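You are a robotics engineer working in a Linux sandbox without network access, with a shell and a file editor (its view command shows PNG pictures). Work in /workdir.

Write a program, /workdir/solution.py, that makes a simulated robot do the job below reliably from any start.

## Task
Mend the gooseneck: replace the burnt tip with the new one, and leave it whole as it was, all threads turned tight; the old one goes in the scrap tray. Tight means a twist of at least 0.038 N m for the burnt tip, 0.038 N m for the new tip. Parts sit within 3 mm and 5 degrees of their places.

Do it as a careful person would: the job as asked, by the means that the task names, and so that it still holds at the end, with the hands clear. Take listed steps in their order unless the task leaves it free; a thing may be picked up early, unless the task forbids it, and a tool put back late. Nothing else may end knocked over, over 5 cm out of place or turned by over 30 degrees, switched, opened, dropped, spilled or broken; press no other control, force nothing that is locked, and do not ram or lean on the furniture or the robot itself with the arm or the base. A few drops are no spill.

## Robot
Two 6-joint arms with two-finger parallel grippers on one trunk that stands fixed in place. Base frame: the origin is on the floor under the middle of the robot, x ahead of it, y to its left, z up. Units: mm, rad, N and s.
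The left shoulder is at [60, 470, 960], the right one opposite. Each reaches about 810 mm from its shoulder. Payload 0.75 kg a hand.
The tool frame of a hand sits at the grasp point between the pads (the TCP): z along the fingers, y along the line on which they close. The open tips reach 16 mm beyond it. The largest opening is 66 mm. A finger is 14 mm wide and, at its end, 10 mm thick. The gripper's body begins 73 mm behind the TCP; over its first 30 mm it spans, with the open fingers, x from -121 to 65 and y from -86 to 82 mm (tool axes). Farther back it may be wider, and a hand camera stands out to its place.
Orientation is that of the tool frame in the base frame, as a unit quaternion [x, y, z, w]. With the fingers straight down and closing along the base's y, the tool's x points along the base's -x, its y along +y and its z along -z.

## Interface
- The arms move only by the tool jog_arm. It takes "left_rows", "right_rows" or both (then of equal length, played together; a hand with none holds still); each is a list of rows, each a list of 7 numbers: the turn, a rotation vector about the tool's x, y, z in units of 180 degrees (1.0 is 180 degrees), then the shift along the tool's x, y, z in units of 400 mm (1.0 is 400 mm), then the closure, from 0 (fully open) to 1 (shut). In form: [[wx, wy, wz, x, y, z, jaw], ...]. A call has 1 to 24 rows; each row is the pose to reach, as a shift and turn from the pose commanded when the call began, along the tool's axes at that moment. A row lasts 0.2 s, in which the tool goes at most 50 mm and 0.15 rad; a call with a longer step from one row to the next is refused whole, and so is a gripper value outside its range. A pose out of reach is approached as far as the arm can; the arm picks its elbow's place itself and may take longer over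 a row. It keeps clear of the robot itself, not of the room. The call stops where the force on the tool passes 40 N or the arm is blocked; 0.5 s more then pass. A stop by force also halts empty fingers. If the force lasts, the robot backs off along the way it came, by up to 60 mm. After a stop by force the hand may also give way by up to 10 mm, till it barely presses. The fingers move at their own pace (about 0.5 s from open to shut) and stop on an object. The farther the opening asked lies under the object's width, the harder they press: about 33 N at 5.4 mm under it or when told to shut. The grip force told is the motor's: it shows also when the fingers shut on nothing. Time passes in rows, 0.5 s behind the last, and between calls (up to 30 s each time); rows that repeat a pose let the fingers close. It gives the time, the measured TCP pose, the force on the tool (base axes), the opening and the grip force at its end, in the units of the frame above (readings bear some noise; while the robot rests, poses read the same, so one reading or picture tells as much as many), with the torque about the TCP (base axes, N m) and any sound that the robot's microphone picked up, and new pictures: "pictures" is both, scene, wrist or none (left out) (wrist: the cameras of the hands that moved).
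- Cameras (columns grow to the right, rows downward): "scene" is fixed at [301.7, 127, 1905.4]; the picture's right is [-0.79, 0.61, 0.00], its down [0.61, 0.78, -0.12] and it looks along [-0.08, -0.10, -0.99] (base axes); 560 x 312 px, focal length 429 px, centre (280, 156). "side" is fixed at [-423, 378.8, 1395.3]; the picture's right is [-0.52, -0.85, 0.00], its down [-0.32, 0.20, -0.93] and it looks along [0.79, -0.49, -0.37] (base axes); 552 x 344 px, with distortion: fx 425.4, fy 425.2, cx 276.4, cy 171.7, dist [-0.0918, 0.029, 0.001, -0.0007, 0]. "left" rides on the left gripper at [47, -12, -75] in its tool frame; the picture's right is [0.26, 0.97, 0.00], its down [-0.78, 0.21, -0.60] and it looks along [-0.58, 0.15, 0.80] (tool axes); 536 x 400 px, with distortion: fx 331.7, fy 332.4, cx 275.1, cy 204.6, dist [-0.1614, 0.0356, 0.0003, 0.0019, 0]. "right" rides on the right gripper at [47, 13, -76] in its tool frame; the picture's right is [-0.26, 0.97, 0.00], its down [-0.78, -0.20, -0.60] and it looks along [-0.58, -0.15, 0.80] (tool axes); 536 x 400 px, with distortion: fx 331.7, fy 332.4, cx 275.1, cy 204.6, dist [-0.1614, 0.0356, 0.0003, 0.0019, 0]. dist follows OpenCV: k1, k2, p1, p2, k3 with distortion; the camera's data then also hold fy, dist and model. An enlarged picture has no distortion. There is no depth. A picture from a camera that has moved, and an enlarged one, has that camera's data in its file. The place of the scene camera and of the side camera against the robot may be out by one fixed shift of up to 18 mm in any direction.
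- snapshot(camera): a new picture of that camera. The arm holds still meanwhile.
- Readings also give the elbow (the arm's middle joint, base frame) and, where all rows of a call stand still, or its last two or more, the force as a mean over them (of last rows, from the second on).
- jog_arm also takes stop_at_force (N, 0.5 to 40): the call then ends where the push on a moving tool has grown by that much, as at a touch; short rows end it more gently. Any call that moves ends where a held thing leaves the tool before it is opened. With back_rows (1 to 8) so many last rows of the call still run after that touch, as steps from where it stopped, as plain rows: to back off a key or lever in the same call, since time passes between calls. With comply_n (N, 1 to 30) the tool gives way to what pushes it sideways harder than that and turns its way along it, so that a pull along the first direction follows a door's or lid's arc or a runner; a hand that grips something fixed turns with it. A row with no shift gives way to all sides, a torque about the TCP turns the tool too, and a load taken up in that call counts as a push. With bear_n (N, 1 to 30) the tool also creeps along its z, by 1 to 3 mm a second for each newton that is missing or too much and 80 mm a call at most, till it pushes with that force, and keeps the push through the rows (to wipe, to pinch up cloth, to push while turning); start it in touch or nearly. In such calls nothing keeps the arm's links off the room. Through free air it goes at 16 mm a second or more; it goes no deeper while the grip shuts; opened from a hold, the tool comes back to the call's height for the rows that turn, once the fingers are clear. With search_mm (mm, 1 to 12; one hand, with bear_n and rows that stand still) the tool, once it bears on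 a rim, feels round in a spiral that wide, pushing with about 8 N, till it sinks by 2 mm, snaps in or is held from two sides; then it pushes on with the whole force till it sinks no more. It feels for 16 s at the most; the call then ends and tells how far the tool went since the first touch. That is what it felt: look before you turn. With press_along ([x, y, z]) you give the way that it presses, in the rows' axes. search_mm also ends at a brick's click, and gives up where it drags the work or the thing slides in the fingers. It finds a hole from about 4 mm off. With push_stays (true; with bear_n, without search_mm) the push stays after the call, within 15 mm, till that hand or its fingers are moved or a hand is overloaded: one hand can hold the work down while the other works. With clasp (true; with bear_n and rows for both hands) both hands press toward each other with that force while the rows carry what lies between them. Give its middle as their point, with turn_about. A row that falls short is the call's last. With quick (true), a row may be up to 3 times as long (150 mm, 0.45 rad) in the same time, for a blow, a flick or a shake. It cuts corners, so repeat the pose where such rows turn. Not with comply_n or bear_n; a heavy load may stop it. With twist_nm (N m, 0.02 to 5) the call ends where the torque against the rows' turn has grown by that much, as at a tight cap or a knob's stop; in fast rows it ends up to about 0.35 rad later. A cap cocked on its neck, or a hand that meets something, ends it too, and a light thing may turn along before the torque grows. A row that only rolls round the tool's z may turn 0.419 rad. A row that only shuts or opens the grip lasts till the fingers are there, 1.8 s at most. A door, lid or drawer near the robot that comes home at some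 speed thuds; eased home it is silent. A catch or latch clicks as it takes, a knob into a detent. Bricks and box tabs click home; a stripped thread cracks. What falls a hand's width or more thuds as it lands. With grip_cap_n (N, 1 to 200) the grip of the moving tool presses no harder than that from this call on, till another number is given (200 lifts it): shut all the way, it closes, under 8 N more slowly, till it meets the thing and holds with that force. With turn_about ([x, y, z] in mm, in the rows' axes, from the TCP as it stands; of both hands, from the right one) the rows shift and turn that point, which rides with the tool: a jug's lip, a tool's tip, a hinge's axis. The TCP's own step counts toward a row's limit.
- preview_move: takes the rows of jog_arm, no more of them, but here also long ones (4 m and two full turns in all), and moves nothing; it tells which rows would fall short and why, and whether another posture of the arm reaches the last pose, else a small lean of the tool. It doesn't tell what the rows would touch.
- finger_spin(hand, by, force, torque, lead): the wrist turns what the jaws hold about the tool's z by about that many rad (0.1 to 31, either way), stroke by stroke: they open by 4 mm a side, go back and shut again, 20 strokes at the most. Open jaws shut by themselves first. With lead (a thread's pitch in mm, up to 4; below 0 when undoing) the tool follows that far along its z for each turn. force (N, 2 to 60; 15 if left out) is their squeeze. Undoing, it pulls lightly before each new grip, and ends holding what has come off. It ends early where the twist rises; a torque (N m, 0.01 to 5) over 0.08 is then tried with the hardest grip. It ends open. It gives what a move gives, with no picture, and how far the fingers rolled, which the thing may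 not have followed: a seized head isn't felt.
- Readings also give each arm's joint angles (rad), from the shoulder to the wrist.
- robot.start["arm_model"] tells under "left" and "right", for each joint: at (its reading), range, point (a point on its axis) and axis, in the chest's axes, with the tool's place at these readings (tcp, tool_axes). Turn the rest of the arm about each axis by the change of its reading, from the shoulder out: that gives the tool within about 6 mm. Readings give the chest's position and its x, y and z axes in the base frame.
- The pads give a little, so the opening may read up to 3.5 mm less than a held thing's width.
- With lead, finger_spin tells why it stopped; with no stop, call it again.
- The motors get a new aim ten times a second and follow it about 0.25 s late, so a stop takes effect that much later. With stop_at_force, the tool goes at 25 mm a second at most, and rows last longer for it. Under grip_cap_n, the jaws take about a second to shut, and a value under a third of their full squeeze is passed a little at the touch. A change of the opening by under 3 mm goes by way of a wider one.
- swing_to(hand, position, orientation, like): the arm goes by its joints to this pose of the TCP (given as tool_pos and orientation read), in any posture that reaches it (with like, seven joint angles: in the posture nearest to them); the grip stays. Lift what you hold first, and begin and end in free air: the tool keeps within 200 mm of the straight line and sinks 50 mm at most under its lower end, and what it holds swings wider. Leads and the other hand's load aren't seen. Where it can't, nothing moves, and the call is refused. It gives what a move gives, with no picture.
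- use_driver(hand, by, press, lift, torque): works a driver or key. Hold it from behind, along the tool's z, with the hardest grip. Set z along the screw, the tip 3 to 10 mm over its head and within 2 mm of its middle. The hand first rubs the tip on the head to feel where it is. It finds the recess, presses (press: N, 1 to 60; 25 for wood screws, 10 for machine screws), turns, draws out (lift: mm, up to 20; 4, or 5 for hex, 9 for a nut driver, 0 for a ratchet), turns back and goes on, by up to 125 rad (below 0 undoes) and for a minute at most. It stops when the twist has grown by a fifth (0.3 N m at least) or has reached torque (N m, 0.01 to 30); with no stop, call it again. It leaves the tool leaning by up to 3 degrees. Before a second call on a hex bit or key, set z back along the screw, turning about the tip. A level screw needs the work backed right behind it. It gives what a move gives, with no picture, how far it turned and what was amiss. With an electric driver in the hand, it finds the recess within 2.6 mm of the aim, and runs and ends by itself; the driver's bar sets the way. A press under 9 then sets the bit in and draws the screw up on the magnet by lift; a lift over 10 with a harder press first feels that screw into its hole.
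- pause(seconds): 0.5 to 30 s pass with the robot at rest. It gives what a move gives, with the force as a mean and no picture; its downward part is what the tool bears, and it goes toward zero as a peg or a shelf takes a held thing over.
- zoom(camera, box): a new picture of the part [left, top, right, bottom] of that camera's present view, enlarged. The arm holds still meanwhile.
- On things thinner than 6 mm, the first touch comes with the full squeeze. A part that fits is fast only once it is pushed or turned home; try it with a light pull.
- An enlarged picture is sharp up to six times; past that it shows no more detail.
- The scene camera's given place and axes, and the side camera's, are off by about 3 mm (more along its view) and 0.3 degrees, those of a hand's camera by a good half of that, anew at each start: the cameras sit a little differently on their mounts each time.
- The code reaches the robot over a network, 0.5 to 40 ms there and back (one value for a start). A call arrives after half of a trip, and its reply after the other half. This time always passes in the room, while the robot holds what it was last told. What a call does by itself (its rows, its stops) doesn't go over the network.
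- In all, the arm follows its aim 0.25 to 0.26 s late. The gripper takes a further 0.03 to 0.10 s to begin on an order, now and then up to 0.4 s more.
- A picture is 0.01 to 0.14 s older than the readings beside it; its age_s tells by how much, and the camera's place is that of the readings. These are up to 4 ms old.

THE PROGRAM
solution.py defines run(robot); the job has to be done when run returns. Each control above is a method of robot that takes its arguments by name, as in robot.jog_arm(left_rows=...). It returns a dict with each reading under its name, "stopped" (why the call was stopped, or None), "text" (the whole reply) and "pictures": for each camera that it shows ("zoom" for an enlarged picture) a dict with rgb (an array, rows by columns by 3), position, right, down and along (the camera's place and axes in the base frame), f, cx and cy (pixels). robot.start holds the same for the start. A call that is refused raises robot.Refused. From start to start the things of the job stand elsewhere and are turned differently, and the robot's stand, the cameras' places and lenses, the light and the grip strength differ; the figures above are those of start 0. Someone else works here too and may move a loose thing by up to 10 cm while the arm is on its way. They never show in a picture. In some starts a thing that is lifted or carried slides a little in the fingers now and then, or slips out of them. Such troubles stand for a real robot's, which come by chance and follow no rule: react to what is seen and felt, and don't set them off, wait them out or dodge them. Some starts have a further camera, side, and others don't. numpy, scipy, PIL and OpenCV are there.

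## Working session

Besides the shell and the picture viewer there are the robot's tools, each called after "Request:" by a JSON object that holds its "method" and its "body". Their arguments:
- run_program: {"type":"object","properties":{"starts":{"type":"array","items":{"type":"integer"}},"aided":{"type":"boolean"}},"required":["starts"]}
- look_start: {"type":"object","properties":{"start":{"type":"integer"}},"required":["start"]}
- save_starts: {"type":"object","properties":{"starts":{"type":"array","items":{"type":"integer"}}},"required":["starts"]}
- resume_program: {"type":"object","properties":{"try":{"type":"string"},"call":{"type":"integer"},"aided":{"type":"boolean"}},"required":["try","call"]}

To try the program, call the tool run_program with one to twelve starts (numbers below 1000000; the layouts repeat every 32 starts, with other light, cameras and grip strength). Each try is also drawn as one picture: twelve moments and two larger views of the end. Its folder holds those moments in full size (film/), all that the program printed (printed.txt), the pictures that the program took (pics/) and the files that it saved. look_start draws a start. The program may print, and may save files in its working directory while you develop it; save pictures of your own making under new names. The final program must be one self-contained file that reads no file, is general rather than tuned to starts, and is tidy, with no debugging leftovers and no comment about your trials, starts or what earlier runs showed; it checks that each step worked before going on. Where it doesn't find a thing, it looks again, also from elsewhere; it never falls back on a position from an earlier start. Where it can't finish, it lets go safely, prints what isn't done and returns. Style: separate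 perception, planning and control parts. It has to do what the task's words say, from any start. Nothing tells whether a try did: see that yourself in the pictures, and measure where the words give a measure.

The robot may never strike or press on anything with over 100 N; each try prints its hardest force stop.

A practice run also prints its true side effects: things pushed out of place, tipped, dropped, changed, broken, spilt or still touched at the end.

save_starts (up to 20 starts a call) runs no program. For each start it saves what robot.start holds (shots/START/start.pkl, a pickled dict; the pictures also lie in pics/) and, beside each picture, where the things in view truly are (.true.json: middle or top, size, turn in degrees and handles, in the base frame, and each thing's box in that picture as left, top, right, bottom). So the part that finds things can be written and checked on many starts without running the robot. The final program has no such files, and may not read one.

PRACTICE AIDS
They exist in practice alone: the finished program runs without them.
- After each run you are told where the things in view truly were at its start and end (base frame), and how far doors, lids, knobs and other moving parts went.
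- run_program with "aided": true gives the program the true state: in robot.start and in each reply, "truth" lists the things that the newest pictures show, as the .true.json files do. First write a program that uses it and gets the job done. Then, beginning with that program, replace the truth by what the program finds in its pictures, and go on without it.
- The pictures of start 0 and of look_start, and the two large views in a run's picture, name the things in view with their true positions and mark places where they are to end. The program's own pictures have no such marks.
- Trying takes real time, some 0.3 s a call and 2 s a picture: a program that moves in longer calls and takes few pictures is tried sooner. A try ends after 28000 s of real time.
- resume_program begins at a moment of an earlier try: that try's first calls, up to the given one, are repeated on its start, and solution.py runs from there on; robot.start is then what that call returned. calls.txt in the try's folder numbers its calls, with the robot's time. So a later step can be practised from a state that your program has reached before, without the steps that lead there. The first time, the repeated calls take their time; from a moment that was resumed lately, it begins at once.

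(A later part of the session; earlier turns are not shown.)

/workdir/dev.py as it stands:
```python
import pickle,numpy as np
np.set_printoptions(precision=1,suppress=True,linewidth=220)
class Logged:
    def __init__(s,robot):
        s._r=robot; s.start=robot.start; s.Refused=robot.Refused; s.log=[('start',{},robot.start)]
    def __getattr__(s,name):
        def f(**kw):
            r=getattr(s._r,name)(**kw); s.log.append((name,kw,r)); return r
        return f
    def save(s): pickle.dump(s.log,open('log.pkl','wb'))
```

```bash
cd /workdir && cat src/p_job.py
```

```text
# ======================================================================================================
# Control: handling loose parts
# ======================================================================================================

class Handler:
    """Picks parts up and puts them down."""

    def __init__(self, scout):
        self.scout, self.room = scout, scout.room

    def pick(self, hand, part, stop):
        """Shuts the fingers on a resting part."""
        hold = inverse(stop.tool) @ part.frame
        self.scout.take_over(hand)
        hand.grip(part.shape.width + PLAY)
        self.scout.travel(hand, stop.joints)
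        planned = part.frame
        if not self.scout.confirm(hand, part) or np.linalg.norm(part.middle - part.shape.middle(planned)) > 5:
            raise Mishap(f"the {part.name} has been moved")
        tool, way = part.frame @ inverse(hold), stop.hover[:3, 3] - stop.tool[:3, 3]
        if stop.opening < part.shape.width + PLAY:
            hand.grip(stop.opening)
        hand.settle(moved(tool, way), sideways=3.0, height=10.0)
        hand.slide(moved(tool, 7 * way / way[2]), pace=12.0)
        hand.look()
        hand.settle(tool)
        self.shut_on(hand, part)

    def shut_on(self, hand, part):
        hand.grip(0)
        part.resting = False
        if abs(hand.opening + 1.2 - part.shape.width) > 2.6:
            raise Mishap(f"the fingers missed the {part.name}")
        hand.held, hand.hold = part, centred(inverse(hand.tool) @ part.frame)

    def fetch(self, errand):
        """Ends with the part in the worker's fingers, held so that it can be used."""
        part, worker = errand.part, errand.worker
        for _ in range(8):
            hand = self.scout.holder(part)
            if hand is worker and errand.use(worker, worker.hold):
                return
            if hand:
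                self.put(hand, errand.way_down(hand))
            self.scout.find(part)
            hand, stop = errand.next_grasp()
            if not hand.located:
                self.scout.take_over(hand)
                hand, stop = errand.next_grasp()
            self.pick(hand, part, stop)
            hand.slide(stop.hover, pace=8.0)
        raise Trouble(f"the {part.name} cannot be brought into a fitting grasp")

    def hover(self, hand, use):
        """Carries the held part over its next place, measures the hold there, and gives the frame it is to take."""
        for _ in range(3):
            stop = use(hand, hand.hold)
            if not stop:
                break
            frame, tray = stop.tool @ hand.hold, self.room.tray
            self.scout.travel(hand, stop.joints)
            self.scout.check_hold(hand)
            self.scout.check_tray(hand.last_view)
            change = inverse(stop.tool) @ frame @ inverse(hand.hold)
            if self.room.tray is tray and np.linalg.norm(change[:3, 3]) < 4 and np.linalg.norm(turn_of(change[:3, :3])) < 0.1:
                return frame
        raise Mishap(f"the {hand.held.name} cannot be put down as it sits in the fingers")

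    def put(self, hand, use):
        """Sets the held part down gently and draws the hand up."""
        part, frame = hand.held, self.hover(hand, use)
        hand.slide(moved(frame, 7 * UP) @ inverse(hand.hold), pace=12.0)
        self.scout.check_hold(hand)
        tool = frame @ inverse(hand.hold)
        hand.settle(moved(tool, 3 * UP), sideways=1.5, height=1.5)
        for depth in (0.5, 1.5, 2.5):
            hand.slide(moved(tool, -depth * UP), pace=2.0)
            if hand.tool[2, 3] < tool[2, 3] + 0.3:
                break
        hand.release(part.shape.width + PLAY)
        part.frame = self.room.bedded(part, part.frame)
        part.resting = np.sin(2 * lean_of(part.frame)) ** 2 < 0.08
        hand.slide(moved(hand.tool, part.lift * UP), pace=10.0)


def anywhere(hand, hold):
    """The use that any hold serves."""
    return Stop(0.0, hand.tool, hand.tool, hand.q)


def centred(hold):
    """A part's frame in the tool frame once the flat pads have squared it up."""
    axis = unit(hold[:3, 2] * [1, 0, 1])
    return pose(turn(np.cross(hold[:3, 2], axis)) @ hold[:3, :3], hold[:3, 3] * [1, 0, 1])


# ======================================================================================================
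# Control: the job
# ======================================================================================================

TIGHT = 0.075      # N m: well above both the wrist's friction and the twist that is asked for


class Job:
    def __init__(self, robot):
        self.robot = robot
        self.scout = Scout(robot)
        self.nozzle = Part("nozzle", NOZZLE, steel, NOZZLE_SEAT, grip_height=30.0)
        self.burnt_tip = Part("burnt tip", TIP, soot, TIP_SEAT, grip_height=21.0)
        self.new_tip = Part("new tip", TIP, copper, TIP_SEAT, grip_height=21.0)
        self.hand = self.room = self.handler = None

    def survey(self):
        self.hand = self.scout.survey(self.nozzle, self.burnt_tip, self.new_tip)
        self.room, self.handler = self.scout.room, Handler(self.scout)

    def errand(self, hand, part, use, keep_turn=False):
        return Errand(self.room, hand, self.scout.other(hand), part, use, keep_turn)

    # ---- the nozzle

    def onto_neck(self, hand, hold):
        seat = [(0.0, self.room.on_axis(NOZZLE_SEAT))]
        planner = Planner(hand, self.room, self.nozzle, self.burnt_tip, self.new_tip)
        return hold[2, 2] < -0.8 and planner.place(self.nozzle, hold, seat, keep_turn=True)

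    def take_nozzle_off(self):
        hand, nozzle = self.hand, self.nozzle
        errand = self.errand(hand, nozzle, self.onto_neck)
        if not hand.held:
            self.scout.find(nozzle)
            if not self.room.on_neck(nozzle):
                return
            stop = Planner(hand, self.room, nozzle, self.burnt_tip).grasp(nozzle, partial(errand.stand, hand))
            if not stop:
                raise Trouble("the nozzle is out of reach")
            self.handler.pick(hand, nozzle, stop)
            start = hand.tool
            hand.slide(moved(start, 28 * UP), pace=4.0)
            self.scout.check_hold(hand)
            if (hand.tool @ hand.hold)[2, 3] < self.room.on_axis(NOZZLE_SEAT + 8)[2, 3]:
                raise Mishap("the nozzle did not come off")
            hand.slide(self.room.on_axis(NOZZLE_SEAT + nozzle.lift) @ inverse(hand.hold), pace=8.0)
        self.handler.put(hand, errand.way_down(hand))

    def put_nozzle_on(self):
        hand, nozzle, seat = self.hand, self.nozzle, self.room.on_axis(NOZZLE_SEAT)
        if not hand.held:
            self.scout.find(nozzle)
        if hand.held or not self.room.on_neck(nozzle) or lean_of(nozzle.frame) > 0.04:
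            self.handler.fetch(self.errand(hand, nozzle, self.onto_neck, keep_turn=True))
            self.lower_nozzle(self.handler.hover(hand, self.onto_neck))
        if not hand.snapped:
            self.press_nozzle()
        if not self.scout.find_on_neck(hand, nozzle):
            nozzle.resting = False
            raise Mishap("the nozzle is not seen on the gooseneck")
        if nozzle.frame[2, 3] - seat[2, 3] > (1.8 if hand.snapped else 0.7):
            hand.snapped = False
            raise Mishap("the nozzle is not home")

    def lower_nozzle(self, seat):
        """Threads the held nozzle over tip and diffuser, pushes it on and lets go."""
        hand = self.hand

        def at(height):
            return moved(seat, height * UP) @ inverse(hand.hold)

        hand.settle(at(70), sideways=1.0, height=3.0)
        hand.slide(at(42), pace=6.0)
        for _ in range(3):
            self.scout.check_hold(hand)
            hand.settle(at(39), sideways=0.5, height=2.0)
            hand.slide(at(20), pace=4.0)
            if hand.tool[2, 3] < at(27)[2, 3]:
                break
            hand.slide(at(42), pace=6.0)
        else:
            raise Mishap("the nozzle catches on the diffuser")
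        self.scout.check_hold(hand)
        hand.settle(at(20), sideways=0.5, height=3.0, tries=3)
        self.push(at(0), 16.0)
        hand.release(NOZZLE.width + PLAY)
        hand.slide(moved(hand.tool, 60 * UP), pace=10.0)

    def push(self, tool, force):
        """Aims ever farther below a tool pose, until one step after a snap or until the push reaches the force."""
        hand = self.hand
        hand.snapped = False
        for depth in range(0, 36, 5):
            last_step = hand.snapped
            hand.slide(moved(tool, -depth * UP), pace=4.0, rest=False)
            if last_step or hand.force[2] > force:
                break
        hand.follow([hand.q])

    def press_nozzle(self):
        """Presses on the nozzle's top with the shut fingers."""
        hand = self.hand
        stop = Planner(hand, self.room).on_axis(self.nozzle.frame[2, 3] - self.room.gooseneck[2, 3] + NOZZLE.length + 16, 8)
        self.scout.travel(hand, stop.joints)
        hand.grip(0)
        hand.look()
        hand.settle(moved(stop.tool, 6 * UP), sideways=1.0, height=2.0)
        self.push(stop.tool, 26.0)
        hand.slide(stop.hover, pace=10.0)

    # ---- the tips

    def screwing_stop(self, rolled):
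        """The Stop from which the fingers take the seated tip, with the wrist at one end of its roll."""
        return Planner(self.hand, self.room).on_axis(TIP_SEAT + self.new_tip.grip_height + PAD + 1.5, 4.5, rolled)

    def take_fitted_tip(self, tip, rolled):
        """Comes down on a tip in the socket and shuts the fingers on it."""
        hand, stop = self.hand, self.screwing_stop(rolled)
        hand.grip(TIP.width + PLAY)
        self.scout.travel(hand, stop.joints)
        hand.look()
        hand.settle(stop.hover, sideways=3.0, height=10.0)
        hand.slide(moved(stop.tool, 6 * UP), pace=10.0)
        hand.look()
        hand.settle(stop.tool)
        self.handler.shut_on(hand, tip)

    def regrip(self, tip, rolled):
        """Lets go of the fitted tip, rolls back and takes it again."""
        hand = self.hand
        hand.release(TIP.width + 9)
        tip.frame = self.room.on_axis(np.clip(tip.frame[2, 3] - self.room.table.z, TIP_SEAT, TIP_SEAT + THREAD))
        hand.roll(rolled)
        hand.look()
        hand.settle(self.screwing_stop(rolled).tool, sideways=0.8, height=1.6, tries=4)
        self.handler.shut_on(hand, tip)

    def is_free(self, force):
        """Pulls on the held tip with about this force. If it stays in the thread, the pull is taken off again."""
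        hand, start = self.hand, self.hand.tool
        for pull in range(3, 12, 2):
            hand.slide(moved(start, pull * UP), pace=3.0, rest=False)
            rise = hand.tool[2, 3] - start[2, 3]
            if hand.force[2] < -force and rise < 0.6 * pull:
                break
            if rise > max(4.0, 0.6 * pull):
                return True
        hand.follow([hand.q])
        return False

    def unscrew_burnt_tip(self):
        hand, tip = self.hand, self.burnt_tip
        if hand.held:
            return
        self.scout.find(tip)
        if not self.room.on_neck(tip):
            return
        self.take_fitted_tip(tip, ROLL)
        for stroke in range(9):
            hand.roll(-ROLL)
            if self.is_free(5 + stroke):
                hand.slide(self.screwing_stop(-ROLL).hover, pace=8.0)
                self.scout.check_hold(hand)
                return
            self.regrip(tip, ROLL)
        raise Mishap("the burnt tip does not come loose")

    def scrap_burnt_tip(self):
        hand, tip, room = self.hand, self.burnt_tip, self.room

        def use(hand, hold):
            return Planner(hand, room, tip).place(tip, hold, room.tray_places())

        if not self.scout.holder(tip):
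            self.scout.find(tip)
            if room.on_neck(tip):
                self.unscrew_burnt_tip()
            elif room.in_tray(tip):
                return
        if not use(hand, pose(about(1, np.pi), 24 * UP)):
            hand = self.scout.other(hand)
        self.handler.fetch(self.errand(hand, tip, use))
        frame = self.handler.hover(hand, use)
        if not self.scout.check_tray(hand.last_view):
            self.scout.find_tray()
            frame = self.handler.hover(hand, use)
        hand.slide(frame @ inverse(hand.hold), pace=10.0)
        hand.release(TIP.width + PLAY)
        hand.slide(moved(hand.tool, 46 * UP), pace=12.0)
        tip.resting = False
        if not (self.scout.measure(tip, room.tray[:3, 3] + 9 * UP, reach=35) and room.in_tray(tip)):
            raise Mishap("the burnt tip is not seen in the tray")

    def screw_new_tip_in(self):
        hand, tip = self.hand, self.new_tip

        def use(hand, hold):
            straight = hold[2, 2] < -np.cos(0.07) and abs(tip.shape.middle(hold)[0]) < 2.0 and 21 < hold[2, 3] < 36
            return straight and self.screwing_stop(-ROLL)

        if not hand.held:
            self.scout.find(tip)
        if not hand.held and self.room.on_neck(tip):
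            self.take_fitted_tip(tip, -ROLL)
        else:
            self.handler.fetch(self.errand(hand, tip, use))
            self.scout.travel(hand, self.screwing_stop(-ROLL).joints)
            self.scout.check_hold(hand)
            if not use(hand, hand.hold):
                raise Mishap("the new tip sits crooked in the fingers")
            self.start_thread()
            self.regrip(tip, -ROLL)
        self.tighten()
        hand.release(TIP.width + PLAY)
        hand.slide(self.screwing_stop(hand.reading[5]).hover, pace=10.0)
        if not self.scout.find_on_neck(hand, tip):
            tip.resting = False
            raise Mishap("the new tip is not seen in the gooseneck")
        if tip.frame[2, 3] > self.room.on_axis(TIP_SEAT + 1.2)[2, 3]:
            raise Mishap("the new tip is not home")

    def start_thread(self):
        """Sets the held tip into the socket and turns it until it no longer comes out."""
        hand, rotation = self.hand, self.screwing_stop(-ROLL).tool[:3, :3]

        def at(height):
            return pose(rotation, self.room.on_axis(SOCKET_TOP + height)[:3, 3] - rotation @ hand.hold[:3, 3])

        for _ in range(4):
            hand.slide(at(6), pace=8.0)
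            self.scout.check_hold(hand)
            hand.settle(at(2.5), sideways=0.5, height=1.5)
            hand.slide(at(-7), pace=2.5, rest=False)
            if hand.tool[2, 3] < at(-1.8)[2, 3]:
                hand.roll(ROLL)
                if not self.is_free(9):
                    return
                hand.slide(moved(hand.tool, 4 * UP))
                hand.roll(-ROLL)
        raise Mishap("the new tip's thread does not take")

    def tighten(self):
        """Turns the held tip, stroke by stroke, until the wrist is held back by the seat."""
        hand = self.hand
        for _ in range(8):
            last = 0.0
            for angle in np.linspace(-ROLL, ROLL, 9)[1:]:
                twist = hand.roll(angle)
                if min(last, twist) > TIGHT:
                    return
                last = twist
            self.regrip(self.new_tip, -ROLL)
        raise Mishap("the new tip does not come tight")

    # ---- running the steps

    def recover(self):
        """After a mishap: notes a lost part, frees the hands and brings them into free air."""
        room = self.scout.room
        for hand in self.scout.hands:
            if hand.parked or not room:
                continue
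            hand.wait(1.5)
            part = hand.held
            if part:
                part.frame = hand.tool @ hand.hold
                in_socket = room.on_neck(part) and part.frame[2, 3] < room.on_axis(part.seat + 7)[2, 3]
                if hand.opening < part.shape.width / 2 or in_socket:
                    hand.release(part.shape.width + PLAY)
                    part.resting = False
            elif hand.closure == 1:
                hand.grip(hand.opening + PLAY)
            hand.slide(Planner(hand, room).way_up(), pace=10.0)
            if hand.adrift:
                hand.swing(hand.aim)

    def succeeds(self, name, step):
        """Runs a step, and again after each mishap. Tells whether it came to its end."""
        for count in range(7):
            try:
                if count:
                    self.recover()
                step()
                return True
            except (Mishap, self.robot.Refused) as mishap:
                print(f"Mishap in {name}: {mishap}.")
            except Exception as trouble:
                print(f"Giving up {name}: {trouble}.")
                break
        return False

    def clear_hands(self):
        """Puts down what is still held, and parks the arms."""
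        self.recover()
        for hand in self.scout.hands:
            if hand.held:
                self.handler.put(hand, self.errand(hand, hand.held, anywhere).way_down(hand))
        self.scout.park()

    def mend(self):
        """Runs the steps in order. Only the scrapping may be put off, and is then tried again at the end."""
        scrapping = "scrapping the burnt tip"
        undone = {"finding the parts": self.survey,
                  "taking the nozzle off": self.take_nozzle_off,
                  "unscrewing the burnt tip": self.unscrew_burnt_tip,
                  scrapping: self.scrap_burnt_tip,
                  "screwing the new tip in": self.screw_new_tip_in,
                  "putting the nozzle on": self.put_nozzle_on}
        for name in [*undone, scrapping]:
            if name not in undone or self.succeeds(name, undone[name]):
                undone.pop(name, None)
            elif name != scrapping or not self.succeeds("clearing the hands", self.clear_hands):
                break
        self.succeeds("clearing the hands", self.clear_hands)
        print(f"Not done: {', '.join(undone)}." if undone else "The gooseneck is mended.")


def run(robot):
    Job(robot).mend()
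```

```bash
cd /workdir && cat src/c_table.py src/d_edges.py
```

```text
# ======================================================================================================
# Perception: the table's hole pattern as the frame of reference
# ======================================================================================================

HOLE_PITCH = 50.0
HOLE_RIM = 8.6


@dataclass
class Table:
    z: float
    origin: np.ndarray
    yaw: float

    def in_pitches(self, points):
        return (np.asarray(points)[..., :2] - self.origin) @ about(2, self.yaw)[:2, :2] / HOLE_PITCH

    def at(self, pitches):
        flat = self.origin + HOLE_PITCH * np.asarray(pitches) @ about(2, self.yaw)[:2, :2].T
        return np.concatenate([flat, np.full(flat.shape[:-1] + (1,), self.z)], -1)

    def nearest_hole(self, points):
        return self.at(np.round(self.in_pitches(points)))


def log_grey(view):
    return np.log(cv2.cvtColor(view.rgb, cv2.COLOR_RGB2GRAY) + 12)


def find_table(view, ahead):
    """Height, turn and origin of the hole pattern, from its two strongest waves in the overhead picture."""
    grey = log_grey(view)
    busy = np.minimum(abs(cv2.GaussianBlur(grey, (0, 0), 0.7) - cv2.medianBlur(grey, 5)), 0.25)
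    area = Area.around(ahead, 640, 2.5)
    flat, seen = view.plan(busy, area, ahead[2])
    flat = (flat - flat[seen].mean()) * seen
    xs, ys = (np.arange(low, high, area.step) - middle for low, high, middle in zip(area.low, area.high, ahead))

    def waves(yaws, pitches):
        k = 2j * np.pi * np.stack([np.cos(yaws), np.sin(yaws)]) / pitches
        return np.array([((np.exp(np.outer(ky, ys)) @ flat) * np.exp(np.outer(kx, xs))).sum(1)
                         for kx, ky in (k, (-k[1], k[0]))])

    yaw, pitch = 0.0, 52.0
    for yaw_span, pitch_span, count in ((np.pi / 4, 12, 60), (0.04, 0.6, 15), (0.006, 0.1, 9)):
        options = mesh(yaw + np.linspace(-yaw_span, yaw_span, count),
                       pitch + np.linspace(-pitch_span, pitch_span, count)).reshape(-1, 2)
        sums = waves(*options.T)
        best = abs(sums).prod(0).argmax()
        yaw, pitch = options[best]
    hole = ahead[:2] + about(2, yaw)[:2, :2] @ np.angle(sums[:, best]) * pitch / (2 * np.pi)
    scale = HOLE_PITCH / pitch
    return Table(view.eye[2] + (ahead[2] - view.eye[2]) * scale, view.eye[:2] + (hole - view.eye[:2]) * scale, yaw)


def hole_likeness(view, table, area):
    """For each cell of an area with millimetre steps, how clearly it is the middle of a ring as large as a hole."""
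    flat, seen = view.plan(log_grey(view), area, table.z)
    gy, gx = np.gradient(cv2.GaussianBlur(flat, (0, 0), 0.6))
    strength = gx * gx + gy * gy + 0.06 ** 2
    x, y = np.moveaxis(mesh(np.arange(-12.0, 13), np.arange(-12.0, 13)), -1, 0)
    radius = np.hypot(x, y) + 1e-6
    ring = np.exp(-0.5 * ((radius - HOLE_RIM) / 0.7) ** 2)
    ring /= ring.sum() * radius ** 2
    score = (cv2.filter2D((gx * gx - gy * gy) / strength, -1, ring * (x * x - y * y))
             + cv2.filter2D(2 * gx * gy / strength, -1, ring * 2 * x * y))
    return score * cv2.erode(seen.astype(np.uint8), np.ones((16, 16), np.uint8))


def find_holes(view, table):
    """Pixels of what looks like a hole, and how clearly each shows."""
    area = Area.around(view.eye, 1.6 * (view.eye[2] - table.z), 1.0)
    score = hole_likeness(view, table, area)
    rows, columns = peaks(score, 20, 0.22)
    return view.project(area.points(table.z)[rows, columns]), score[rows, columns]


def refit_camera(view, misfit, scale):
    """Moves the view's pose so that misfit(pose) gets small, and returns what is left of it."""
    first = view.T

    def changed(x):
        return pose(turn(x[:3] / 300) @ first[:3, :3], first[:3, 3] + x[3:])

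    result = least_squares(lambda x: np.r_[misfit(changed(x)), 0.02 * x], np.zeros(6), loss="cauchy", f_scale=scale)
    view.T = changed(result.x)
    return result.fun[:-6]


def align_roughly(view, table):
    """Corrects a camera pose that is up to 8 degrees and half a pitch off. Tells whether it could."""
    pixels, weights = find_holes(view, table)
    if len(pixels) < 6:
        return False
    angles = np.radians(np.arange(-8, 8.1, 1.0))
    tilts = turn(np.c_[mesh(angles, angles).reshape(-1, 2), np.zeros(len(angles) ** 2)])
    rays = np.einsum("kij,nj->kni", tilts, view.rays(pixels))
    ground = (rays[..., 0] + 1j * rays[..., 1]) / -rays[..., 2]
    options = []
    for yaw in np.radians(np.arange(-7.5, 7.6, 1.5)):
        for height in view.eye[2] - table.z + np.arange(-45, 46, 5.0):
            phase = ground * np.exp(1j * (yaw - table.yaw)) * height * 2 * np.pi / HOLE_PITCH
            sums = np.array([np.exp(1j * phase.real) @ weights, np.exp(1j * phase.imag) @ weights])
            k = abs(sums).sum(0).argmax()
            options.append((abs(sums[:, k]).sum(), k, yaw, height, -np.angle(sums[:, k]) / (2 * np.pi)))
    _, k, yaw, height, fraction = max(options, key=lambda option: option[0])
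    below = table.at(fraction + np.round(table.in_pitches(view.eye) - fraction))
    view.T = pose(about(2, yaw) @ tilts[k] @ view.T[:3, :3], below + height * UP)
    for gate in (7, 3):
        found = view.on_plane(pixels, table.z)
        holes = table.nearest_hole(found)
        near = np.linalg.norm(holes - found, axis=1) < gate
        if near.sum() < 6:
            return False
        refit_camera(view, lambda T: ((view.project(holes[near], T) - pixels[near]) * weights[near, None]).ravel(), 0.5)
    return True


def align_finely(view, table):
    """Fits the camera pose to the bright far rims of the holes. Tells whether enough of them agree."""
    grey = cv2.resize(cv2.cvtColor(view.rgb, cv2.COLOR_RGB2GRAY), None, fx=3, fy=3, interpolation=cv2.INTER_CUBIC)
    grey = cv2.GaussianBlur(grey, (0, 0), 1.0)
    holes = table.at(np.round(table.in_pitches(view.eye)) + mesh(np.arange(-14, 15), np.arange(-14, 15)).reshape(-1, 2))
    away = holes - view.eye
    angle = np.arctan2(away[:, 1], away[:, 0])[:, None] + np.radians(np.arange(-75, 76, 15))
    outward = np.stack([np.cos(angle), np.sin(angle), 0 * angle], -1).reshape(-1, 3)
    rims = np.repeat(holes, angle.shape[1], 0) + HOLE_RIM * outward - UP
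    usable = view.shows(rims) & (unit(rims - view.eye)[:, 2] < -0.42)
    rims, tangents = rims[usable], np.cross(UP, outward[usable])
    for span in (4, 2.5, 1.5, 1, 1):
        pixels, normals = across(view, rims, tangents)
        steps = np.arange(-span - 2, span + 2.01, 0.25)
        profile = sample(grey, (pixels[:, None] + steps[:, None] * normals[:, None]) * 3 + 1)
        ridge = (profile[:, 8:-8] - np.maximum(profile[:, :-16], profile[:, 16:])) / (profile[:, 8:-8] + 20)
        offset, strength = best_peak(profile[:, 7:-7], steps[7:-7], ridge)
        good = strength > 0.15
        if good.sum() < 40:
            return False
        weight = np.minimum(strength[good], 0.5) * 2
        left = refit_camera(view, lambda T: weight * (((view.project(rims[good], T) - pixels[good])
                                                      * normals[good]).sum(1) - offset[good]), 0.2 * span)
    view.quality = (good.sum(), len(good), np.median(abs(left / weight)))
    return np.median(abs(left / weight)) < 0.2


def across(view, points, tangents, T=None):
    """Pixels of points on curves, and the curves' normals in the picture."""
    pixels = view.project(points, T)
    along = view.project(points + 0.05 * tangents, T) - pixels
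    return pixels, unit(along[..., ::-1] * [1, -1])


def best_peak(profile, steps, merit):
    """For each row of profiles: the place of the inner local maximum with the most merit, and that merit."""
    is_peak = (profile[:, 1:-1] >= profile[:, :-2]) & (profile[:, 1:-1] > profile[:, 2:])
    merit = np.where(is_peak, merit, 0)
    rows, best = np.arange(len(profile)), merit.argmax(1)
    before, top, after = (profile[rows, best + k] for k in range(3))
    shift = 0.5 * (before - after) / np.minimum(before - 2 * top + after, -1e-6)
    return steps[best + 1] + np.clip(shift, -1, 1) * (steps[1] - steps[0]), merit[rows, best]
# ======================================================================================================
# Perception: fitting outlines to edges
# ======================================================================================================

class Edges:
    """Colour gradients of a view."""

    def __init__(self, view, blur=0.8):
        tones = cv2.GaussianBlur(np.sqrt(view.rgb + 4) * 16, (0, 0), blur)
        self.dx, self.dy = cv2.Sobel(tones, cv2.CV_32F, 1, 0) / 8, cv2.Sobel(tones, cv2.CV_32F, 0, 1) / 8
        self.dx, self.dy = self.dx * view.clear[..., None], self.dy * view.clear[..., None]
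        xx, yy, xy = ((a * b).mean(-1) for a, b in ((self.dx, self.dx), (self.dy, self.dy), (self.dx, self.dy)))
        self.direction = np.dstack([xx - yy, 2 * xy]) / (xx + yy + (4 / blur) ** 2)[..., None]

    def agreement(self, pixels, normals):
        """From 1 where a clear edge lies across the normal to -1 where one lies along it."""
        x, y = normals[..., 0], normals[..., 1]
        return (sample(self.direction, pixels) * np.stack([x * x - y * y, 2 * x * y], -1)).sum(-1)

    def profile(self, pixels, normals, steps):
        """Strength of edges that lie across the normals, at the given steps along them."""
        at = pixels[:, None] + steps[:, None] * normals[:, None]
        dx, dy = sample(self.dx, at), sample(self.dy, at)
        nx, ny = normals[:, None, :1], normals[:, None, 1:]
        crossing = np.sqrt(((dx * nx + dy * ny) ** 2).mean(-1))
        return np.maximum(crossing - np.sqrt(((dx * ny - dy * nx) ** 2).mean(-1)), 0)

    def nearest(self, pixels, normals, span):
        """Offset of the likeliest edge within span pixels of each point, and its weight."""
        steps = np.linspace(-span, span, max(13, int(4 * span) + 1))
        profile = self.profile(pixels, normals, steps)
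        inner = profile[:, 1:-1]
        merit = inner / (inner.max(1, keepdims=True) + 2) * np.exp(-(steps[1:-1] / span) ** 2)
        return best_peak(profile, steps, merit)


def finger_edges(opening):
    """Points and tangents of those edges of the two fingers that the hand camera sees."""
    outer, inner, flank = np.array([[0.182, 0.484, -1], [0.184, 0.113, -1], [-0.409, 0.113, -1]])
    a, b, c, d = np.array([[8.47, -0.09, 15.8], [-1.27, -0.27, 15.33], [8.55, 1.36, 15.82], [2.09, 1.77, -1.74]])
    lines = [(c, c + 28 * outer), (a, a + 34 * inner), (a, b), (b, b + 40 * flank),
             (d, d + 20 * inner), (d, d + 24 * flank)]
    runs = [np.linspace(p, q, int(np.linalg.norm(q - p)) + 2)[1:-1] for p, q in lines]
    points = np.concatenate(runs) + [0, opening / 2, 0]
    tangents = np.concatenate([unit(np.gradient(run, axis=0)) for run in runs])
    return np.r_[points, points * [1, -1, 1]], np.r_[tangents, tangents * [1, -1, 1]]


def find_mount(view, rough, opening):
    """The hand camera's pose in the tool frame, from how it sees the open fingers."""
    points, tangents = finger_edges(opening)
    edges = Edges(view)
    pixels, normals = across(view, points, tangents, rough)
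    slopes = np.array([((view.project(points, moved(rough, step)) - pixels) * normals).sum(1) for step in np.eye(3)])
    profile = edges.profile(pixels, normals, np.arange(-40, 40.1, 0.5))[::2]
    shifts = mesh(np.arange(-6, 6.1, 0.25), np.arange(-6, 6.1, 0.25), np.arange(-7, 7.1, 0.5)).reshape(-1, 3)
    shifts = shifts @ rough[:3, :3].T
    index = np.clip(np.rint((shifts @ slopes[:, ::2] + 40) * 2).astype(np.int16), 0, profile.shape[1] - 1)
    mount = moved(rough, shifts[(profile / (profile + 3))[np.arange(len(profile)), index].mean(1).argmax()])
    for span in (3, 2, 2):
        pixels, normals = across(view, points, tangents, mount)
        offset, weight = edges.nearest(pixels, normals, span)
        fit = least_squares(lambda x: weight * (((view.project(points, moved(mount, x)) - pixels) * normals).sum(1)
                                                - offset), np.zeros(3), loss="cauchy", f_scale=0.4)
        mount = moved(mount, fit.x)
    return mount
```

```bash
cd /workdir && cat src/e_things.py; cat build.py devrun.py ed.py
```

```text
# ======================================================================================================
# Perception: finding things
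# ======================================================================================================

def tints(view):
    """Logarithms of red over green and of green over blue, and the brightness of red."""
    rgb = cv2.GaussianBlur(view.rgb, (0, 0), 0.6)
    log = np.log(rgb + 8)
    return log[..., 0] - log[..., 1], log[..., 1] - log[..., 2], rgb[..., 0]


def yellow(view):
    warm, green, _ = tints(view)
    return ramp(green, 0.25, 0.38) * ramp(green - 1.6 * warm, 0, 0.12)


def red(view):
    warm, green, bright = tints(view)
    return ramp(warm, 0.28, 0.42) * ramp(0.45 * warm - green, 0, 0.1) * ramp(bright, 45, 75)


def copper(view):
    warm, green, bright = tints(view)
    return ramp(warm, 0.24, 0.42) * ramp(green - 0.4 * warm, 0, 0.12) * ramp(bright, 30, 70)


def soot(view):
    warm, green, bright = tints(view)
    brown = ramp(warm, 0.1, 0.2) * ramp(warm - green, -0.12, 0) * ramp(green - 0.2 * warm, 0, 0.06)
    return brown * ramp(bright, 130, 90)


def steel(view):
    warm, green, bright = tints(view)
    return ramp(np.hypot(warm, green), 0.3, 0.15) * ramp(bright, 45, 80) * ramp(bright, 254, 235)


def changes(view, earlier):
    """How clearly each pixel of a fixed camera's view differs from an earlier one."""
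    now, then = (np.log(cv2.GaussianBlur(each.rgb, (0, 0), 1.0) + 20) for each in (view, earlier))
    return ramp(abs(now - then - np.median(now - then, (0, 1))).max(2), 0.1, 0.3)


def evidence(view, image, points, height):
    """For a body of this height over each point: 1 where the image shows it, -0.3 where not, 0 where hidden."""
    ends = [view.project(points + rise * UP) for rise in {0.0, height}]
    return np.min([(1.3 * sample(image, pixels) - 0.3) * sample(view.clear, pixels) for pixels in ends], 0)


def inside(frame, size):
    return apply(frame, grid(spread(size[0] / 2 - 5, 3), spread(size[1] / 2 - 5, 3)))


def find_box(view, image, near, reach, size, height, least_share):
    """The level frame at the height of near in which a box covers the image's bright patch; None without one."""
    yaw = 0.0
    for step, turns in ((4.0, spread(np.pi / 2, 0.087)), (1.0, spread(0.1, 0.0125))):
        area = Area.around(near, reach + max(size), step)
        flat = evidence(view, image, area.points(near[2]), height)
        cells = mesh(*[spread(0.8 * max(size), step)] * 2)
        options = []
        for angle in yaw + turns:
            outside = (abs(cells @ about(2, angle)[:2, :2]) - size / 2).max(-1)
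            kernel = ramp(outside, step / 2, -step / 2) - ramp(outside, 0, step) * (outside < 12)
            score = cv2.filter2D(flat, -1, kernel, borderType=cv2.BORDER_CONSTANT)
            options.append((score.max(), angle, area.place(*np.unravel_index(score.argmax(), score.shape))))
        _, yaw, place = max(options, key=lambda option: option[0])
        near, reach = np.r_[place, near[2]], 0.0
    frame = pose(about(2, yaw), near)
    return frame if evidence(view, image, inside(frame, size), height).clip(0).mean() > least_share else None


def find_gooseneck(view, table, near, reach):
    """The gooseneck's frame, from its yellow plate and the dark clamp on it; None if it is not seen."""
    image = yellow(view)
    plate = find_box(view, image, np.r_[near[:2], table.z + PLATE_MIDDLE[2]], reach, PLATE_SIZE, 0.0, 0.33)
    if plate is None:
        return None
    frames = [plate @ pose(about(2, angle)) @ pose(position=-PLATE_MIDDLE) for angle in (0, np.pi)]
    clamp = CLAMP_TOP + grid(spread(18, 3), spread(18, 3))
    return min(frames, key=lambda T: sample(image, view.project(apply(T, clamp))).mean())


def find_tray(view, table, near, reach):
    """The frame on the table under the middle of the red tray; None if it is not seen."""
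    return find_box(view, red(view), np.r_[near[:2], table.z], reach, TRAY_SIZE, TRAY_HEIGHT, 0.5)


def tray_share(view, frame):
    return evidence(view, red(view), inside(frame, TRAY_SIZE), TRAY_HEIGHT).mean()


def shows_tray(view, frame):
    """Whether enough of the tray is seen in this frame, and nothing speaks against it."""
    votes = evidence(view, red(view), inside(frame, TRAY_SIZE), TRAY_HEIGHT)
    hits, misses = (votes > 0.3).mean(), (votes < -0.2).mean()
    return hits > 0.15 and misses < 0.2 * hits


class Chart:
    """What the views so far show of the table round the gooseneck: bare squares between holes, and clutter."""

    def __init__(self, table, middle):
        self.table, self.middle = table, middle
        self.squares = table.at(np.round(table.in_pitches(middle)) + grid(spread(7, 1), spread(7, 1))[:, :2] + 0.5)
        self.bare = np.zeros(len(self.squares), bool)
        self.area = Area.around(middle, 450, 2.0)
        self.charted = np.linalg.norm(self.area.points(middle[2]) - middle, axis=-1) < 130
        self.clutter = []              # frames and sizes of boxes

    @property
    def bare_squares(self):
        return self.squares[self.bare]

    def add_squares(self, view):
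        """Notes the squares that show holes in at least three corners and nothing between them."""
        table, area = self.table, Area.around(self.middle, 420, 1.0)

        def values(image, offsets):
            points = self.squares[:, None] + offsets @ about(2, table.yaw).T
            return sample(image.astype(np.float32), area.cells(points))

        corners, offsets = grid(*[[-HOLE_PITCH / 2, HOLE_PITCH / 2]] * 2), grid(spread(25, 2.5), spread(25, 2.5))
        between = offsets[np.linalg.norm(offsets[:, None] - corners, axis=2).min(1) > 18]
        holes = (values(ndimage.maximum_filter(hole_likeness(view, table, area), 5), corners) > 0.2).sum(1)
        flat, seen = view.plan(log_grey(view), area, table.z)
        busy = np.percentile(values(np.hypot(*np.gradient(cv2.GaussianBlur(flat, (0, 0), 1.5))), between), 97, axis=1)
        self.bare |= (holes >= 3) & (busy < 0.05) & (values(seen, offsets).min(1) > 0)

    def add_clutter(self, view):
        """Notes larger coloured things other than plate and tray, where no earlier view has shown the table well."""
        area, height = self.area, self.table.z + 30
        warm, green, bright = tints(view)
        image = ramp(np.hypot(warm, green), 0.15, 0.25) * ramp(bright, 90, 130) * (1 - yellow(view)) * (1 - red(view))
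        flat, seen = view.plan(image, area, height)
        seen &= unit(area.points(height) - view.eye)[..., 2] < -0.5
        patches = ndimage.binary_opening((flat > 0.5) & seen, np.ones((7, 7))) & ~self.charted
        washed_out = ndimage.binary_opening(view.plan(bright, area, height)[0] > 240, np.ones((5, 5)))
        self.charted |= ndimage.binary_erosion(seen & ~washed_out, iterations=8)
        for outline in cv2.findContours(patches.astype(np.uint8), cv2.RETR_EXTERNAL, cv2.CHAIN_APPROX_SIMPLE)[0]:
            if cv2.contourArea(outline) > 200:
                (column, row), size, angle = cv2.minAreaRect(outline)
                frame = pose(about(2, np.radians(angle)), np.r_[area.place(row, column), self.table.z])
                self.clutter.append((frame, area.step * np.array(size)))


@dataclass
class Fit:
    frame: np.ndarray
    share: float                       # of the outline on which edges were found


def best(fits):
    return max(fits, key=lambda fit: fit.share)


class RoundFinder:
    """Finds a round part in a few views that share one frame of reference."""

    def __init__(self, views, shape, colour):
        self.views, self.shape = views, shape
        self.colours = [colour(view) * view.clear for view in views]
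        self.known_edges = {}

    def edges(self, view, blur):
        blur = round(max(blur, 0.75) * 4) / 4
        if (view, blur) not in self.known_edges:
            self.known_edges[view, blur] = Edges(view, blur)
        return self.known_edges[view, blur]

    def search(self, frames, shifts, blur):
        """Each frame under the shift that suits outline and colour best, with a score; the best first."""
        options = []
        for frame in frames:
            score, middle = 0, self.shape.middle(frame)
            for view, colour in zip(self.views, self.colours):
                points, tangents = (a[::2] for a in self.shape.outline(frame, view.eye))
                edges, normals = self.edges(view, blur * view.scale(middle)), across(view, points, tangents)[1]
                score += edges.agreement(view.project(points + shifts[:, None]), normals).mean(1)
                score += 0.5 * sample(colour, view.project((points[::2] + 0.4 * middle) / 1.4 + shifts[:, None])).mean(1)
            options.append((score.max() / len(self.views), moved(frame, shifts[score.argmax()])))
        return sorted(options, key=lambda option: -option[0])

    def fit(self, frame, axes, doubt, spans=(1.2, 1.2, 0.8, 0.5, 0.5)):
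        """Fits the frame to the edges; doubt is how far it may shift along the axes and turn about them."""
        basis, doubt = pose(axes, self.shape.middle(frame)), np.array(doubt)

        def change(x):
            return basis @ pose(turn(x[3:] * doubt[3:]), x[:3] * doubt[:3]) @ inverse(basis)

        def misfit(x):
            return np.concatenate([weight * ((view.project(apply(change(x), points)) * normals).sum(1) - aim)
                                   for view, points, normals, aim, weight in found] + [0.3 * x])

        x = np.zeros(6)
        for span in spans:
            found, hits = [], []
            for view in self.views:
                scale = view.scale(basis[:3, 3])
                points, tangents = self.shape.outline(change(x) @ frame, view.eye)
                shown = view.shows(points)
                pixels, normals = across(view, points[shown], tangents[shown])
                edges = self.edges(view, 0.25 * span * scale)
                offset, weight = edges.nearest(pixels, normals, max(span * scale, 1.5))
                found.append((view, apply(inverse(change(x)), points[shown]), normals,
                              (pixels * normals).sum(1) + offset, weight / scale / span))
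                hit = (weight > 0.4) & (abs(offset) < max(0.25 * scale, 0.6))
                hits.append(hit.sum() / max(len(hit), 0.7 * len(points)))
            x = least_squares(misfit, x, loss="cauchy", f_scale=0.25).x
        return Fit(change(x) @ frame, np.mean(hits))

    def coloured(self, frame):
        """How much the part, if it is in this frame, shows its own colour."""
        points = apply(frame, grid(0, 0, np.linspace(0.3, 0.9, 9) * self.shape.length))
        points = (points[:, None] + grid(*[spread(0.25, 0.25) * self.shape.width] * 2) @ frame[:3, :3].T).reshape(-1, 3)
        return max(sample(colour, view.project(points)).mean() for view, colour in zip(self.views, self.colours))

    def proves(self, fit):
        return fit.share > 0.56 and self.coloured(fit.frame) > 0.3

    def swivels(self, frame, axis, reach, step=0.087):
        """The frame turned by several angles about an axis through the part's middle."""
        middle = pose(position=self.shape.middle(frame))
        return [middle @ pose(turn(angle * axis)) @ inverse(middle) @ frame for angle in spread(reach, step)]

    def resting(self, middle, ground):
        """The part standing and lying in all directions, with its middle on the first view's ray to a point."""
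        view, length = self.views[0], self.shape.length
        standing, lying = (view.on_plane(view.project(middle), ground + size / 2)[0] for size in (length, self.shape.width))
        return [pose(position=standing - length / 2 * UP)] + [
            axis_frame(lying - length / 2 * level(angle), level(angle)) for angle in np.radians(range(0, 360, 15))]

    def seeds(self, table, near, reach):
        """Points just over the table where the first view shows a blob of the part's colour, the clearest first."""
        area, height = Area.around(near, reach, 1.5), table.z + self.shape.width / 2
        flat = self.views[0].plan(self.colours[0], area, height)[0]
        blur = 0.3 * self.shape.width / area.step
        blobs = cv2.GaussianBlur(flat, (0, 0), blur) - 0.8 * cv2.GaussianBlur(flat, (0, 0), 4 * blur)
        return area.points(height)[peaks(blobs, 5 * blur, 0.08)]

    def candidates(self, table, near, reach, accept):
        """Middles of the likeliest places in the first view, the best first."""
        steps = spread(self.shape.length / 4, self.shape.length / 24)
        options = [self.search(self.resting(seed, table.z), grid(steps, steps), 0.8)[0]
                   for seed in islice(filter(accept, self.seeds(table, near, reach)), 12)]
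        return [self.shape.middle(frame) for score, frame in sorted(options, key=lambda o: -o[0]) if score > 0.3]

    def loose(self, middle, table):
        """The part where it stands, lies or leans near a point, from two views."""
        seeds = [middle] + [seed for seed in self.seeds(table, middle, 40)[:2] if np.linalg.norm((seed - middle)[:2]) > 6]
        coarse, fine, doubt = spread(10, 2), spread(2.4, 0.8), [3, 3, 3, 0.1, 0.1, 0.1]
        frames = [frame for seed in seeds for frame in self.resting(seed, table.z)]
        rough = self.search(frames, grid(coarse, coarse, [0, 4, 8]), 1.0)
        frames = [swivelled for _, frame in rough[:5] for turned in self.swivels(frame, UP, 0.09)
                  for swivelled in self.swivels(turned, turned[:3, 1], 0.12, 0.12)]
        fit = best(self.fit(frame, np.eye(3), doubt) for _, frame in self.search(frames, grid(fine, fine, fine), 0.5)[:4])
        end_for_end = pose(about(1, np.pi), self.shape.length * UP)
        along = grid(0, 0, spread(12, 0.5)) @ fit.frame[:3, :3].T
        starts = self.search([fit.frame, fit.frame @ end_for_end], along, 0.5)
        return best([fit] + [self.fit(frame, np.eye(3), doubt) for _, frame in starts])

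    def upright(self, frame, reach, heights):
        """The part standing, or else askew, within a reach of a frame and at one of these heights over it."""
        shifts, doubt = grid(*[spread(reach, 1)] * 2), [3, 3, 1, 0.03, 0.03, 0.0]
        starts = self.search([moved(frame, height * UP) for height in heights], shifts, 0.6)
        fit = best(self.fit(start, np.eye(3), doubt) for _, start in starts[:4])
        if self.proves(fit):
            return fit
        askew = [tilted for _, start in starts[:6] for leaning in self.swivels(start, start[:3, 0], 0.12, 0.06)
                 for tilted in self.swivels(leaning, start[:3, 1], 0.12, 0.06)]
        return best(self.fit(start, np.eye(3), doubt) for _, start in self.search(askew, shifts, 0.6)[:4])

    def nearby(self, frame):
        """The part on the same ground as in a frame and close to it, from one view."""
        swivel = 0.0 if lean_of(frame) < 0.5 else 0.2
        starts = self.search(self.swivels(frame, UP, swivel), grid(spread(7, 0.7), spread(7, 0.7)), 0.5)
        return best(self.fit(start, np.eye(3), [3, 3, 0, 0, 0, swivel / 2]) for _, start in starts[:2])

    def held(self, frame, axes):
        """The part between the pads, whose normal is the second of the axes; as in the frame unless it has slid."""
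        kept = self.fit(frame, axes, [0.4, 0.2, 0.7, 0.005, 0.01, 0.005], (0.8, 0.5, 0.5))
        along = self.search([frame], grid(0, 0, spread(14, 0.4)) @ frame[:3, :3].T, 0.3)[0][1]
        slid = self.fit(along, axes, [0.4, 0.2, 1.5, 0.005, 0.01, 0.005], (0.8, 0.5, 0.5))
        shifts = grid(spread(6, 0.5), 0, spread(12, 0.5)) @ axes.T
        starts = self.search(self.swivels(frame, axes[:, 1], 0.4, 0.05), shifts, 0.3)
        turned = best(self.fit(start, axes, [3, 0.2, 3, 0.01, 0.1, 0.01], (0.8, 0.5, 0.5)) for _, start in starts[:4])
        return max((kept, 0.12), (slid, 0.08), (turned, 0.0), key=lambda option: option[0].share + option[1])[0]
import glob
open('/workdir/sol.py','w').write('\n\n'.join(open(f).read() for f in sorted(glob.glob('/workdir/src/*.py'))))
import sys; sys.path.insert(0,'/workdir')
import sol,pickle,time,traceback,io,cv2
from sol import *
from dev import Logged
np.set_printoptions(precision=1,suppress=True,linewidth=220)
OUT=[]; S={}
def say(*a): OUT.append('%3d %5.1f '%(len(S['robot'].log)-1,S.get('clock',0))+' '.join(map(str,a)))
def fr(F): return 'None' if F is None else '%s ax%s'%(F[:3,3]-S.get('G',0),F[:3,2]*57.3)
def wrap(cls,name,after=None,before=None):
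    f=getattr(cls,name)
    def g(self,*a,**k):
        b=before(self,*a,**k) if before else None
        r=f(self,*a,**k)
        if after: after(self,r,b,*a,**k)
        return r
    setattr(cls,name,g)
def rd(h,r,b,reply):
    S['clock']=reply['clock']
    if len(S['robot'].log)>800: raise KeyboardInterrupt('dev cap')
    if reply.get('heard') or reply.get('stopped'): say('!!',reply.get('heard'),reply.get('stopped'))
wrap(Hand,'read',rd)
def lk(h,v,b):
    d=h.tool[:3,3]-b[:3,3]
    if not v.aligned or np.linalg.norm(d)>0.7: say('look',h.side[0],v.aligned,getattr(v,'quality',(0,0))[:2],d,'z%.0f'%(h.tool[2,3]-h.table.z))
wrap(Hand,'look',lk,lambda h:h.tool)
wrap(Hand,'settle',lambda h,r,b,goal,**k:say('settle',len(S['robot'].log)-b,r,'F',h.force) if len(S['robot'].log)>b else None,lambda h,*a,**k:len(S['robot'].log))
LAG=[]
def rl(h,r,b,a):
    LAG.append('%d/%.2f'%((a-h.reading[5])*1e3,h.torque[2]))
    if abs(a)>2.8 or r>0.07: say('roll',' '.join(LAG),'at',h.tool[:3,3]-S['G'],'F',h.force); LAG.clear()
wrap(Hand,'roll',rl)
wrap(Hand,'release',lambda h,r,b,o:say('release',b and fr(b.frame),'F',h.force),lambda h,o:h.held)
wrap(Handler,'shut_on',lambda s,r,b,h,p:say('shut',p.name,h.opening,'hold',h.hold[:3,3],h.hold[:3,2]*57.3))
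wrap(Handler,'pick',None,lambda s,h,p,st:say('pick',h.side,p.name,fr(p.frame),'lean %.0f cost %.1f'%(180-57.3*lean_of(st.tool),st.cost),st.joints))
FIT=[]
def ft(f,r,b,*a):
    FIT.append((r.share,f.views,f.shape,r.frame,f))
wrap(RoundFinder,'fit',ft)
def shot(tag):
    if not FIT: return 0
    q,vs,shape,F,fd=max(FIT,key=lambda x:x[0]); FIT.clear()
    for k,v in enumerate(vs):
        im=v.rgb[...,::-1].astype(np.uint8).copy(); P=shape.outline(F,v.eye)[0]
        for p in v.project(P[v.shows(P)]): cv2.circle(im,(int(p[0]*16),int(p[1]*16)),12,(0,255,0),-1,cv2.LINE_AA,4)
        cv2.imwrite('f%03d_%s%d.jpg'%(len(S['robot'].log)-1,tag,k),im)
    return '%.2f/%.2f'%(q,fd.coloured(F))
wrap(Scout,'check_hold',lambda s,r,b,h:say('hold q',shot('hold'),h.hold[:3,3],h.hold[:3,2]*57.3,'foot',(h.tool@h.hold)[:3,3]-S['G']))
wrap(Scout,'confirm',lambda s,r,b,h,p:say('confirm',r,shot('conf'),p.frame[:3,3]-b[:3,3]),lambda s,h,p:p.frame)
wrap(Scout,'measure',lambda s,r,b,p,m,**k:say('measure',p.name,m-S['G'],r,shot('meas'),r and fr(p.frame)))
def nk(s,r,b,h,p,**k):
    if 'G' not in S: S['G']=np.r_[p.frame[:2,3],s.table.z]; say('G',S['G'],'scene',s.room.gooseneck[:3,3],'table',s.table.z)
    say('neck',p.name,r,shot('neck'),fr(p.frame))
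wrap(Scout,'find_on_neck',nk)
wrap(Scout,'check_tray',lambda s,r,b,v:say('TRAY MOVED',fr(s.room.tray)) if s.room.tray is not b else None,lambda s,v:s.room.tray)
wrap(Scout,'find_tray',lambda s,r,b,*a:say('tray',fr(s.room.tray),'squares',len(s.room.chart.bare_squares),'clutter',len(s.room.chart.clutter)))
wrap(Job,'is_free',lambda j,r,b,f:say('free',r,'%.1f'%(j.hand.tool[2,3]-b[0]),[round(x[2][j.hand.side+'_wrist_force'][2]) for x in S['robot'].log[b[1]:]]),lambda j,f:(j.hand.tool[2,3],len(S['robot'].log)))
wrap(Job,'push',lambda j,r,b,t,f:say('push',j.hand.tool[:3,3]-t[:3,3],j.hand.force,j.hand.snapped))
wrap(Job,'succeeds',None,lambda j,n,st:say('==',st.__name__,'real %.0f'%(time.time()-S['t0'])))
def pr(*a):
    say('PRINT',*a); print(*a)
    if sys.exc_info()[0] and sys.exc_info()[0] not in (Mishap,Trouble): OUT.append(traceback.format_exc()[-900:])
sol.print=pr
def run(robot):
    S.clear(); OUT.clear(); S['robot']=robot=Logged(robot); S['t0']=time.time()
    try: sol.run(robot)
    except BaseException: OUT.append(traceback.format_exc()); print(traceback.format_exc()[-700:])
    say('real %.0f cpu %.0f'%(time.time()-S['t0'],time.process_time()))
    robot.save(); open('trace.txt','w').write('\n'.join(OUT)+'\n')
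# ---- records for offline work on the fitter
REC=[]
def pc(h,v,b,picture,sides=(-1,1)): v.src=dict(picture=picture,tool=h.tool,opening=h.opening,mount=h.mount,sides=sides,T=v.T)
wrap(Hand,'picture',pc)
def rec(kind,part,views,**k):
    tr={}
    for n,kw,rep in S['robot'].log[-6:]:
        for t in rep.get('truth') or []: tr[t['name']]=t
    REC.append(dict(kind=kind,part=part.name,views=[v.src for v in views],truth=tr,call=len(S['robot'].log)-1,**k))
LAST=[]
def fi(f,r,b,views,*a):
    if all(hasattr(v,'src') for v in views): LAST.append(views)
wrap(RoundFinder,'__init__',fi)
def recwrap(name,kind,getpart,before):
    def bf(s,*a,**k): LAST.clear(); return before(s,*a,**k)
    def af(s,r,b,*a,**k):
        for vs in LAST: rec(kind,getpart(*a),vs,table=s.table,G=s.room.gooseneck,result=r,**b)
    wrap(Scout,name,af,bf)
recwrap('check_hold','hold',lambda h:h.held,lambda s,h:dict(hold=h.hold))
recwrap('confirm','confirm',lambda h,p:p,lambda s,h,p:dict(frame=p.frame))
recwrap('measure','measure',lambda p,m:p,lambda s,p,m,**k:dict(middle=m))
recwrap('find_on_neck','neck',lambda h,p:p,lambda s,h,p,reach=3,**k:dict(reach=reach))
_run=run
def run(robot):
    REC.clear(); _run(robot); pickle.dump(REC,open('rec.pkl','wb'))

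# ---- test of the recovery code: the harness itself opens the fingers in the middle of a carry
import os,zlib
if os.path.exists('/workdir/drops.flag'):
    _travel=Scout.travel
    def travel(self,hand,joints):
        if 'rng' not in S:
            S['rng']=np.random.default_rng(zlib.crc32(self.robot.start['pictures']['scene']['rgb'].tobytes())); S['carry']=0
            S['when']=set(S['rng'].choice(4,2,replace=False))
        if hand.held and np.linalg.norm(hand.pose_at(joints)[:3,3]-hand.tool[:3,3])>50:
            if not S.get('skip',{}).get(hand.held.name+S['step']):
                S.setdefault('skip',{})[hand.held.name+S['step']]=1; S['carry']+=1
                if S['carry']-1 in S['when']:
                    path=Planner(hand,self.room).route(joints,hand.held.shape.surface(hand.hold,step=8.0))
                    hand.follow(path[:int(S['rng'].integers(len(path)))+1]); part=hand.held
                    say('DROP',part.name,fr(hand.tool@hand.hold)); hand.held=None; hand.grip(part.shape.width+5); hand.held=part; hand.grip(0)
        return _travel(self,hand,joints)
    Scout.travel=travel
    wrap(Job,'succeeds',None,lambda j,n,st:S.update(step=n))
def sub(p,*pairs):
    p='/workdir/'+p; s=open(p).read()
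    for a,b in pairs:
        assert s.count(a)==1,(p,a,s.count(a)); s=s.replace(a,b)
    open(p,'w').write(s)
```

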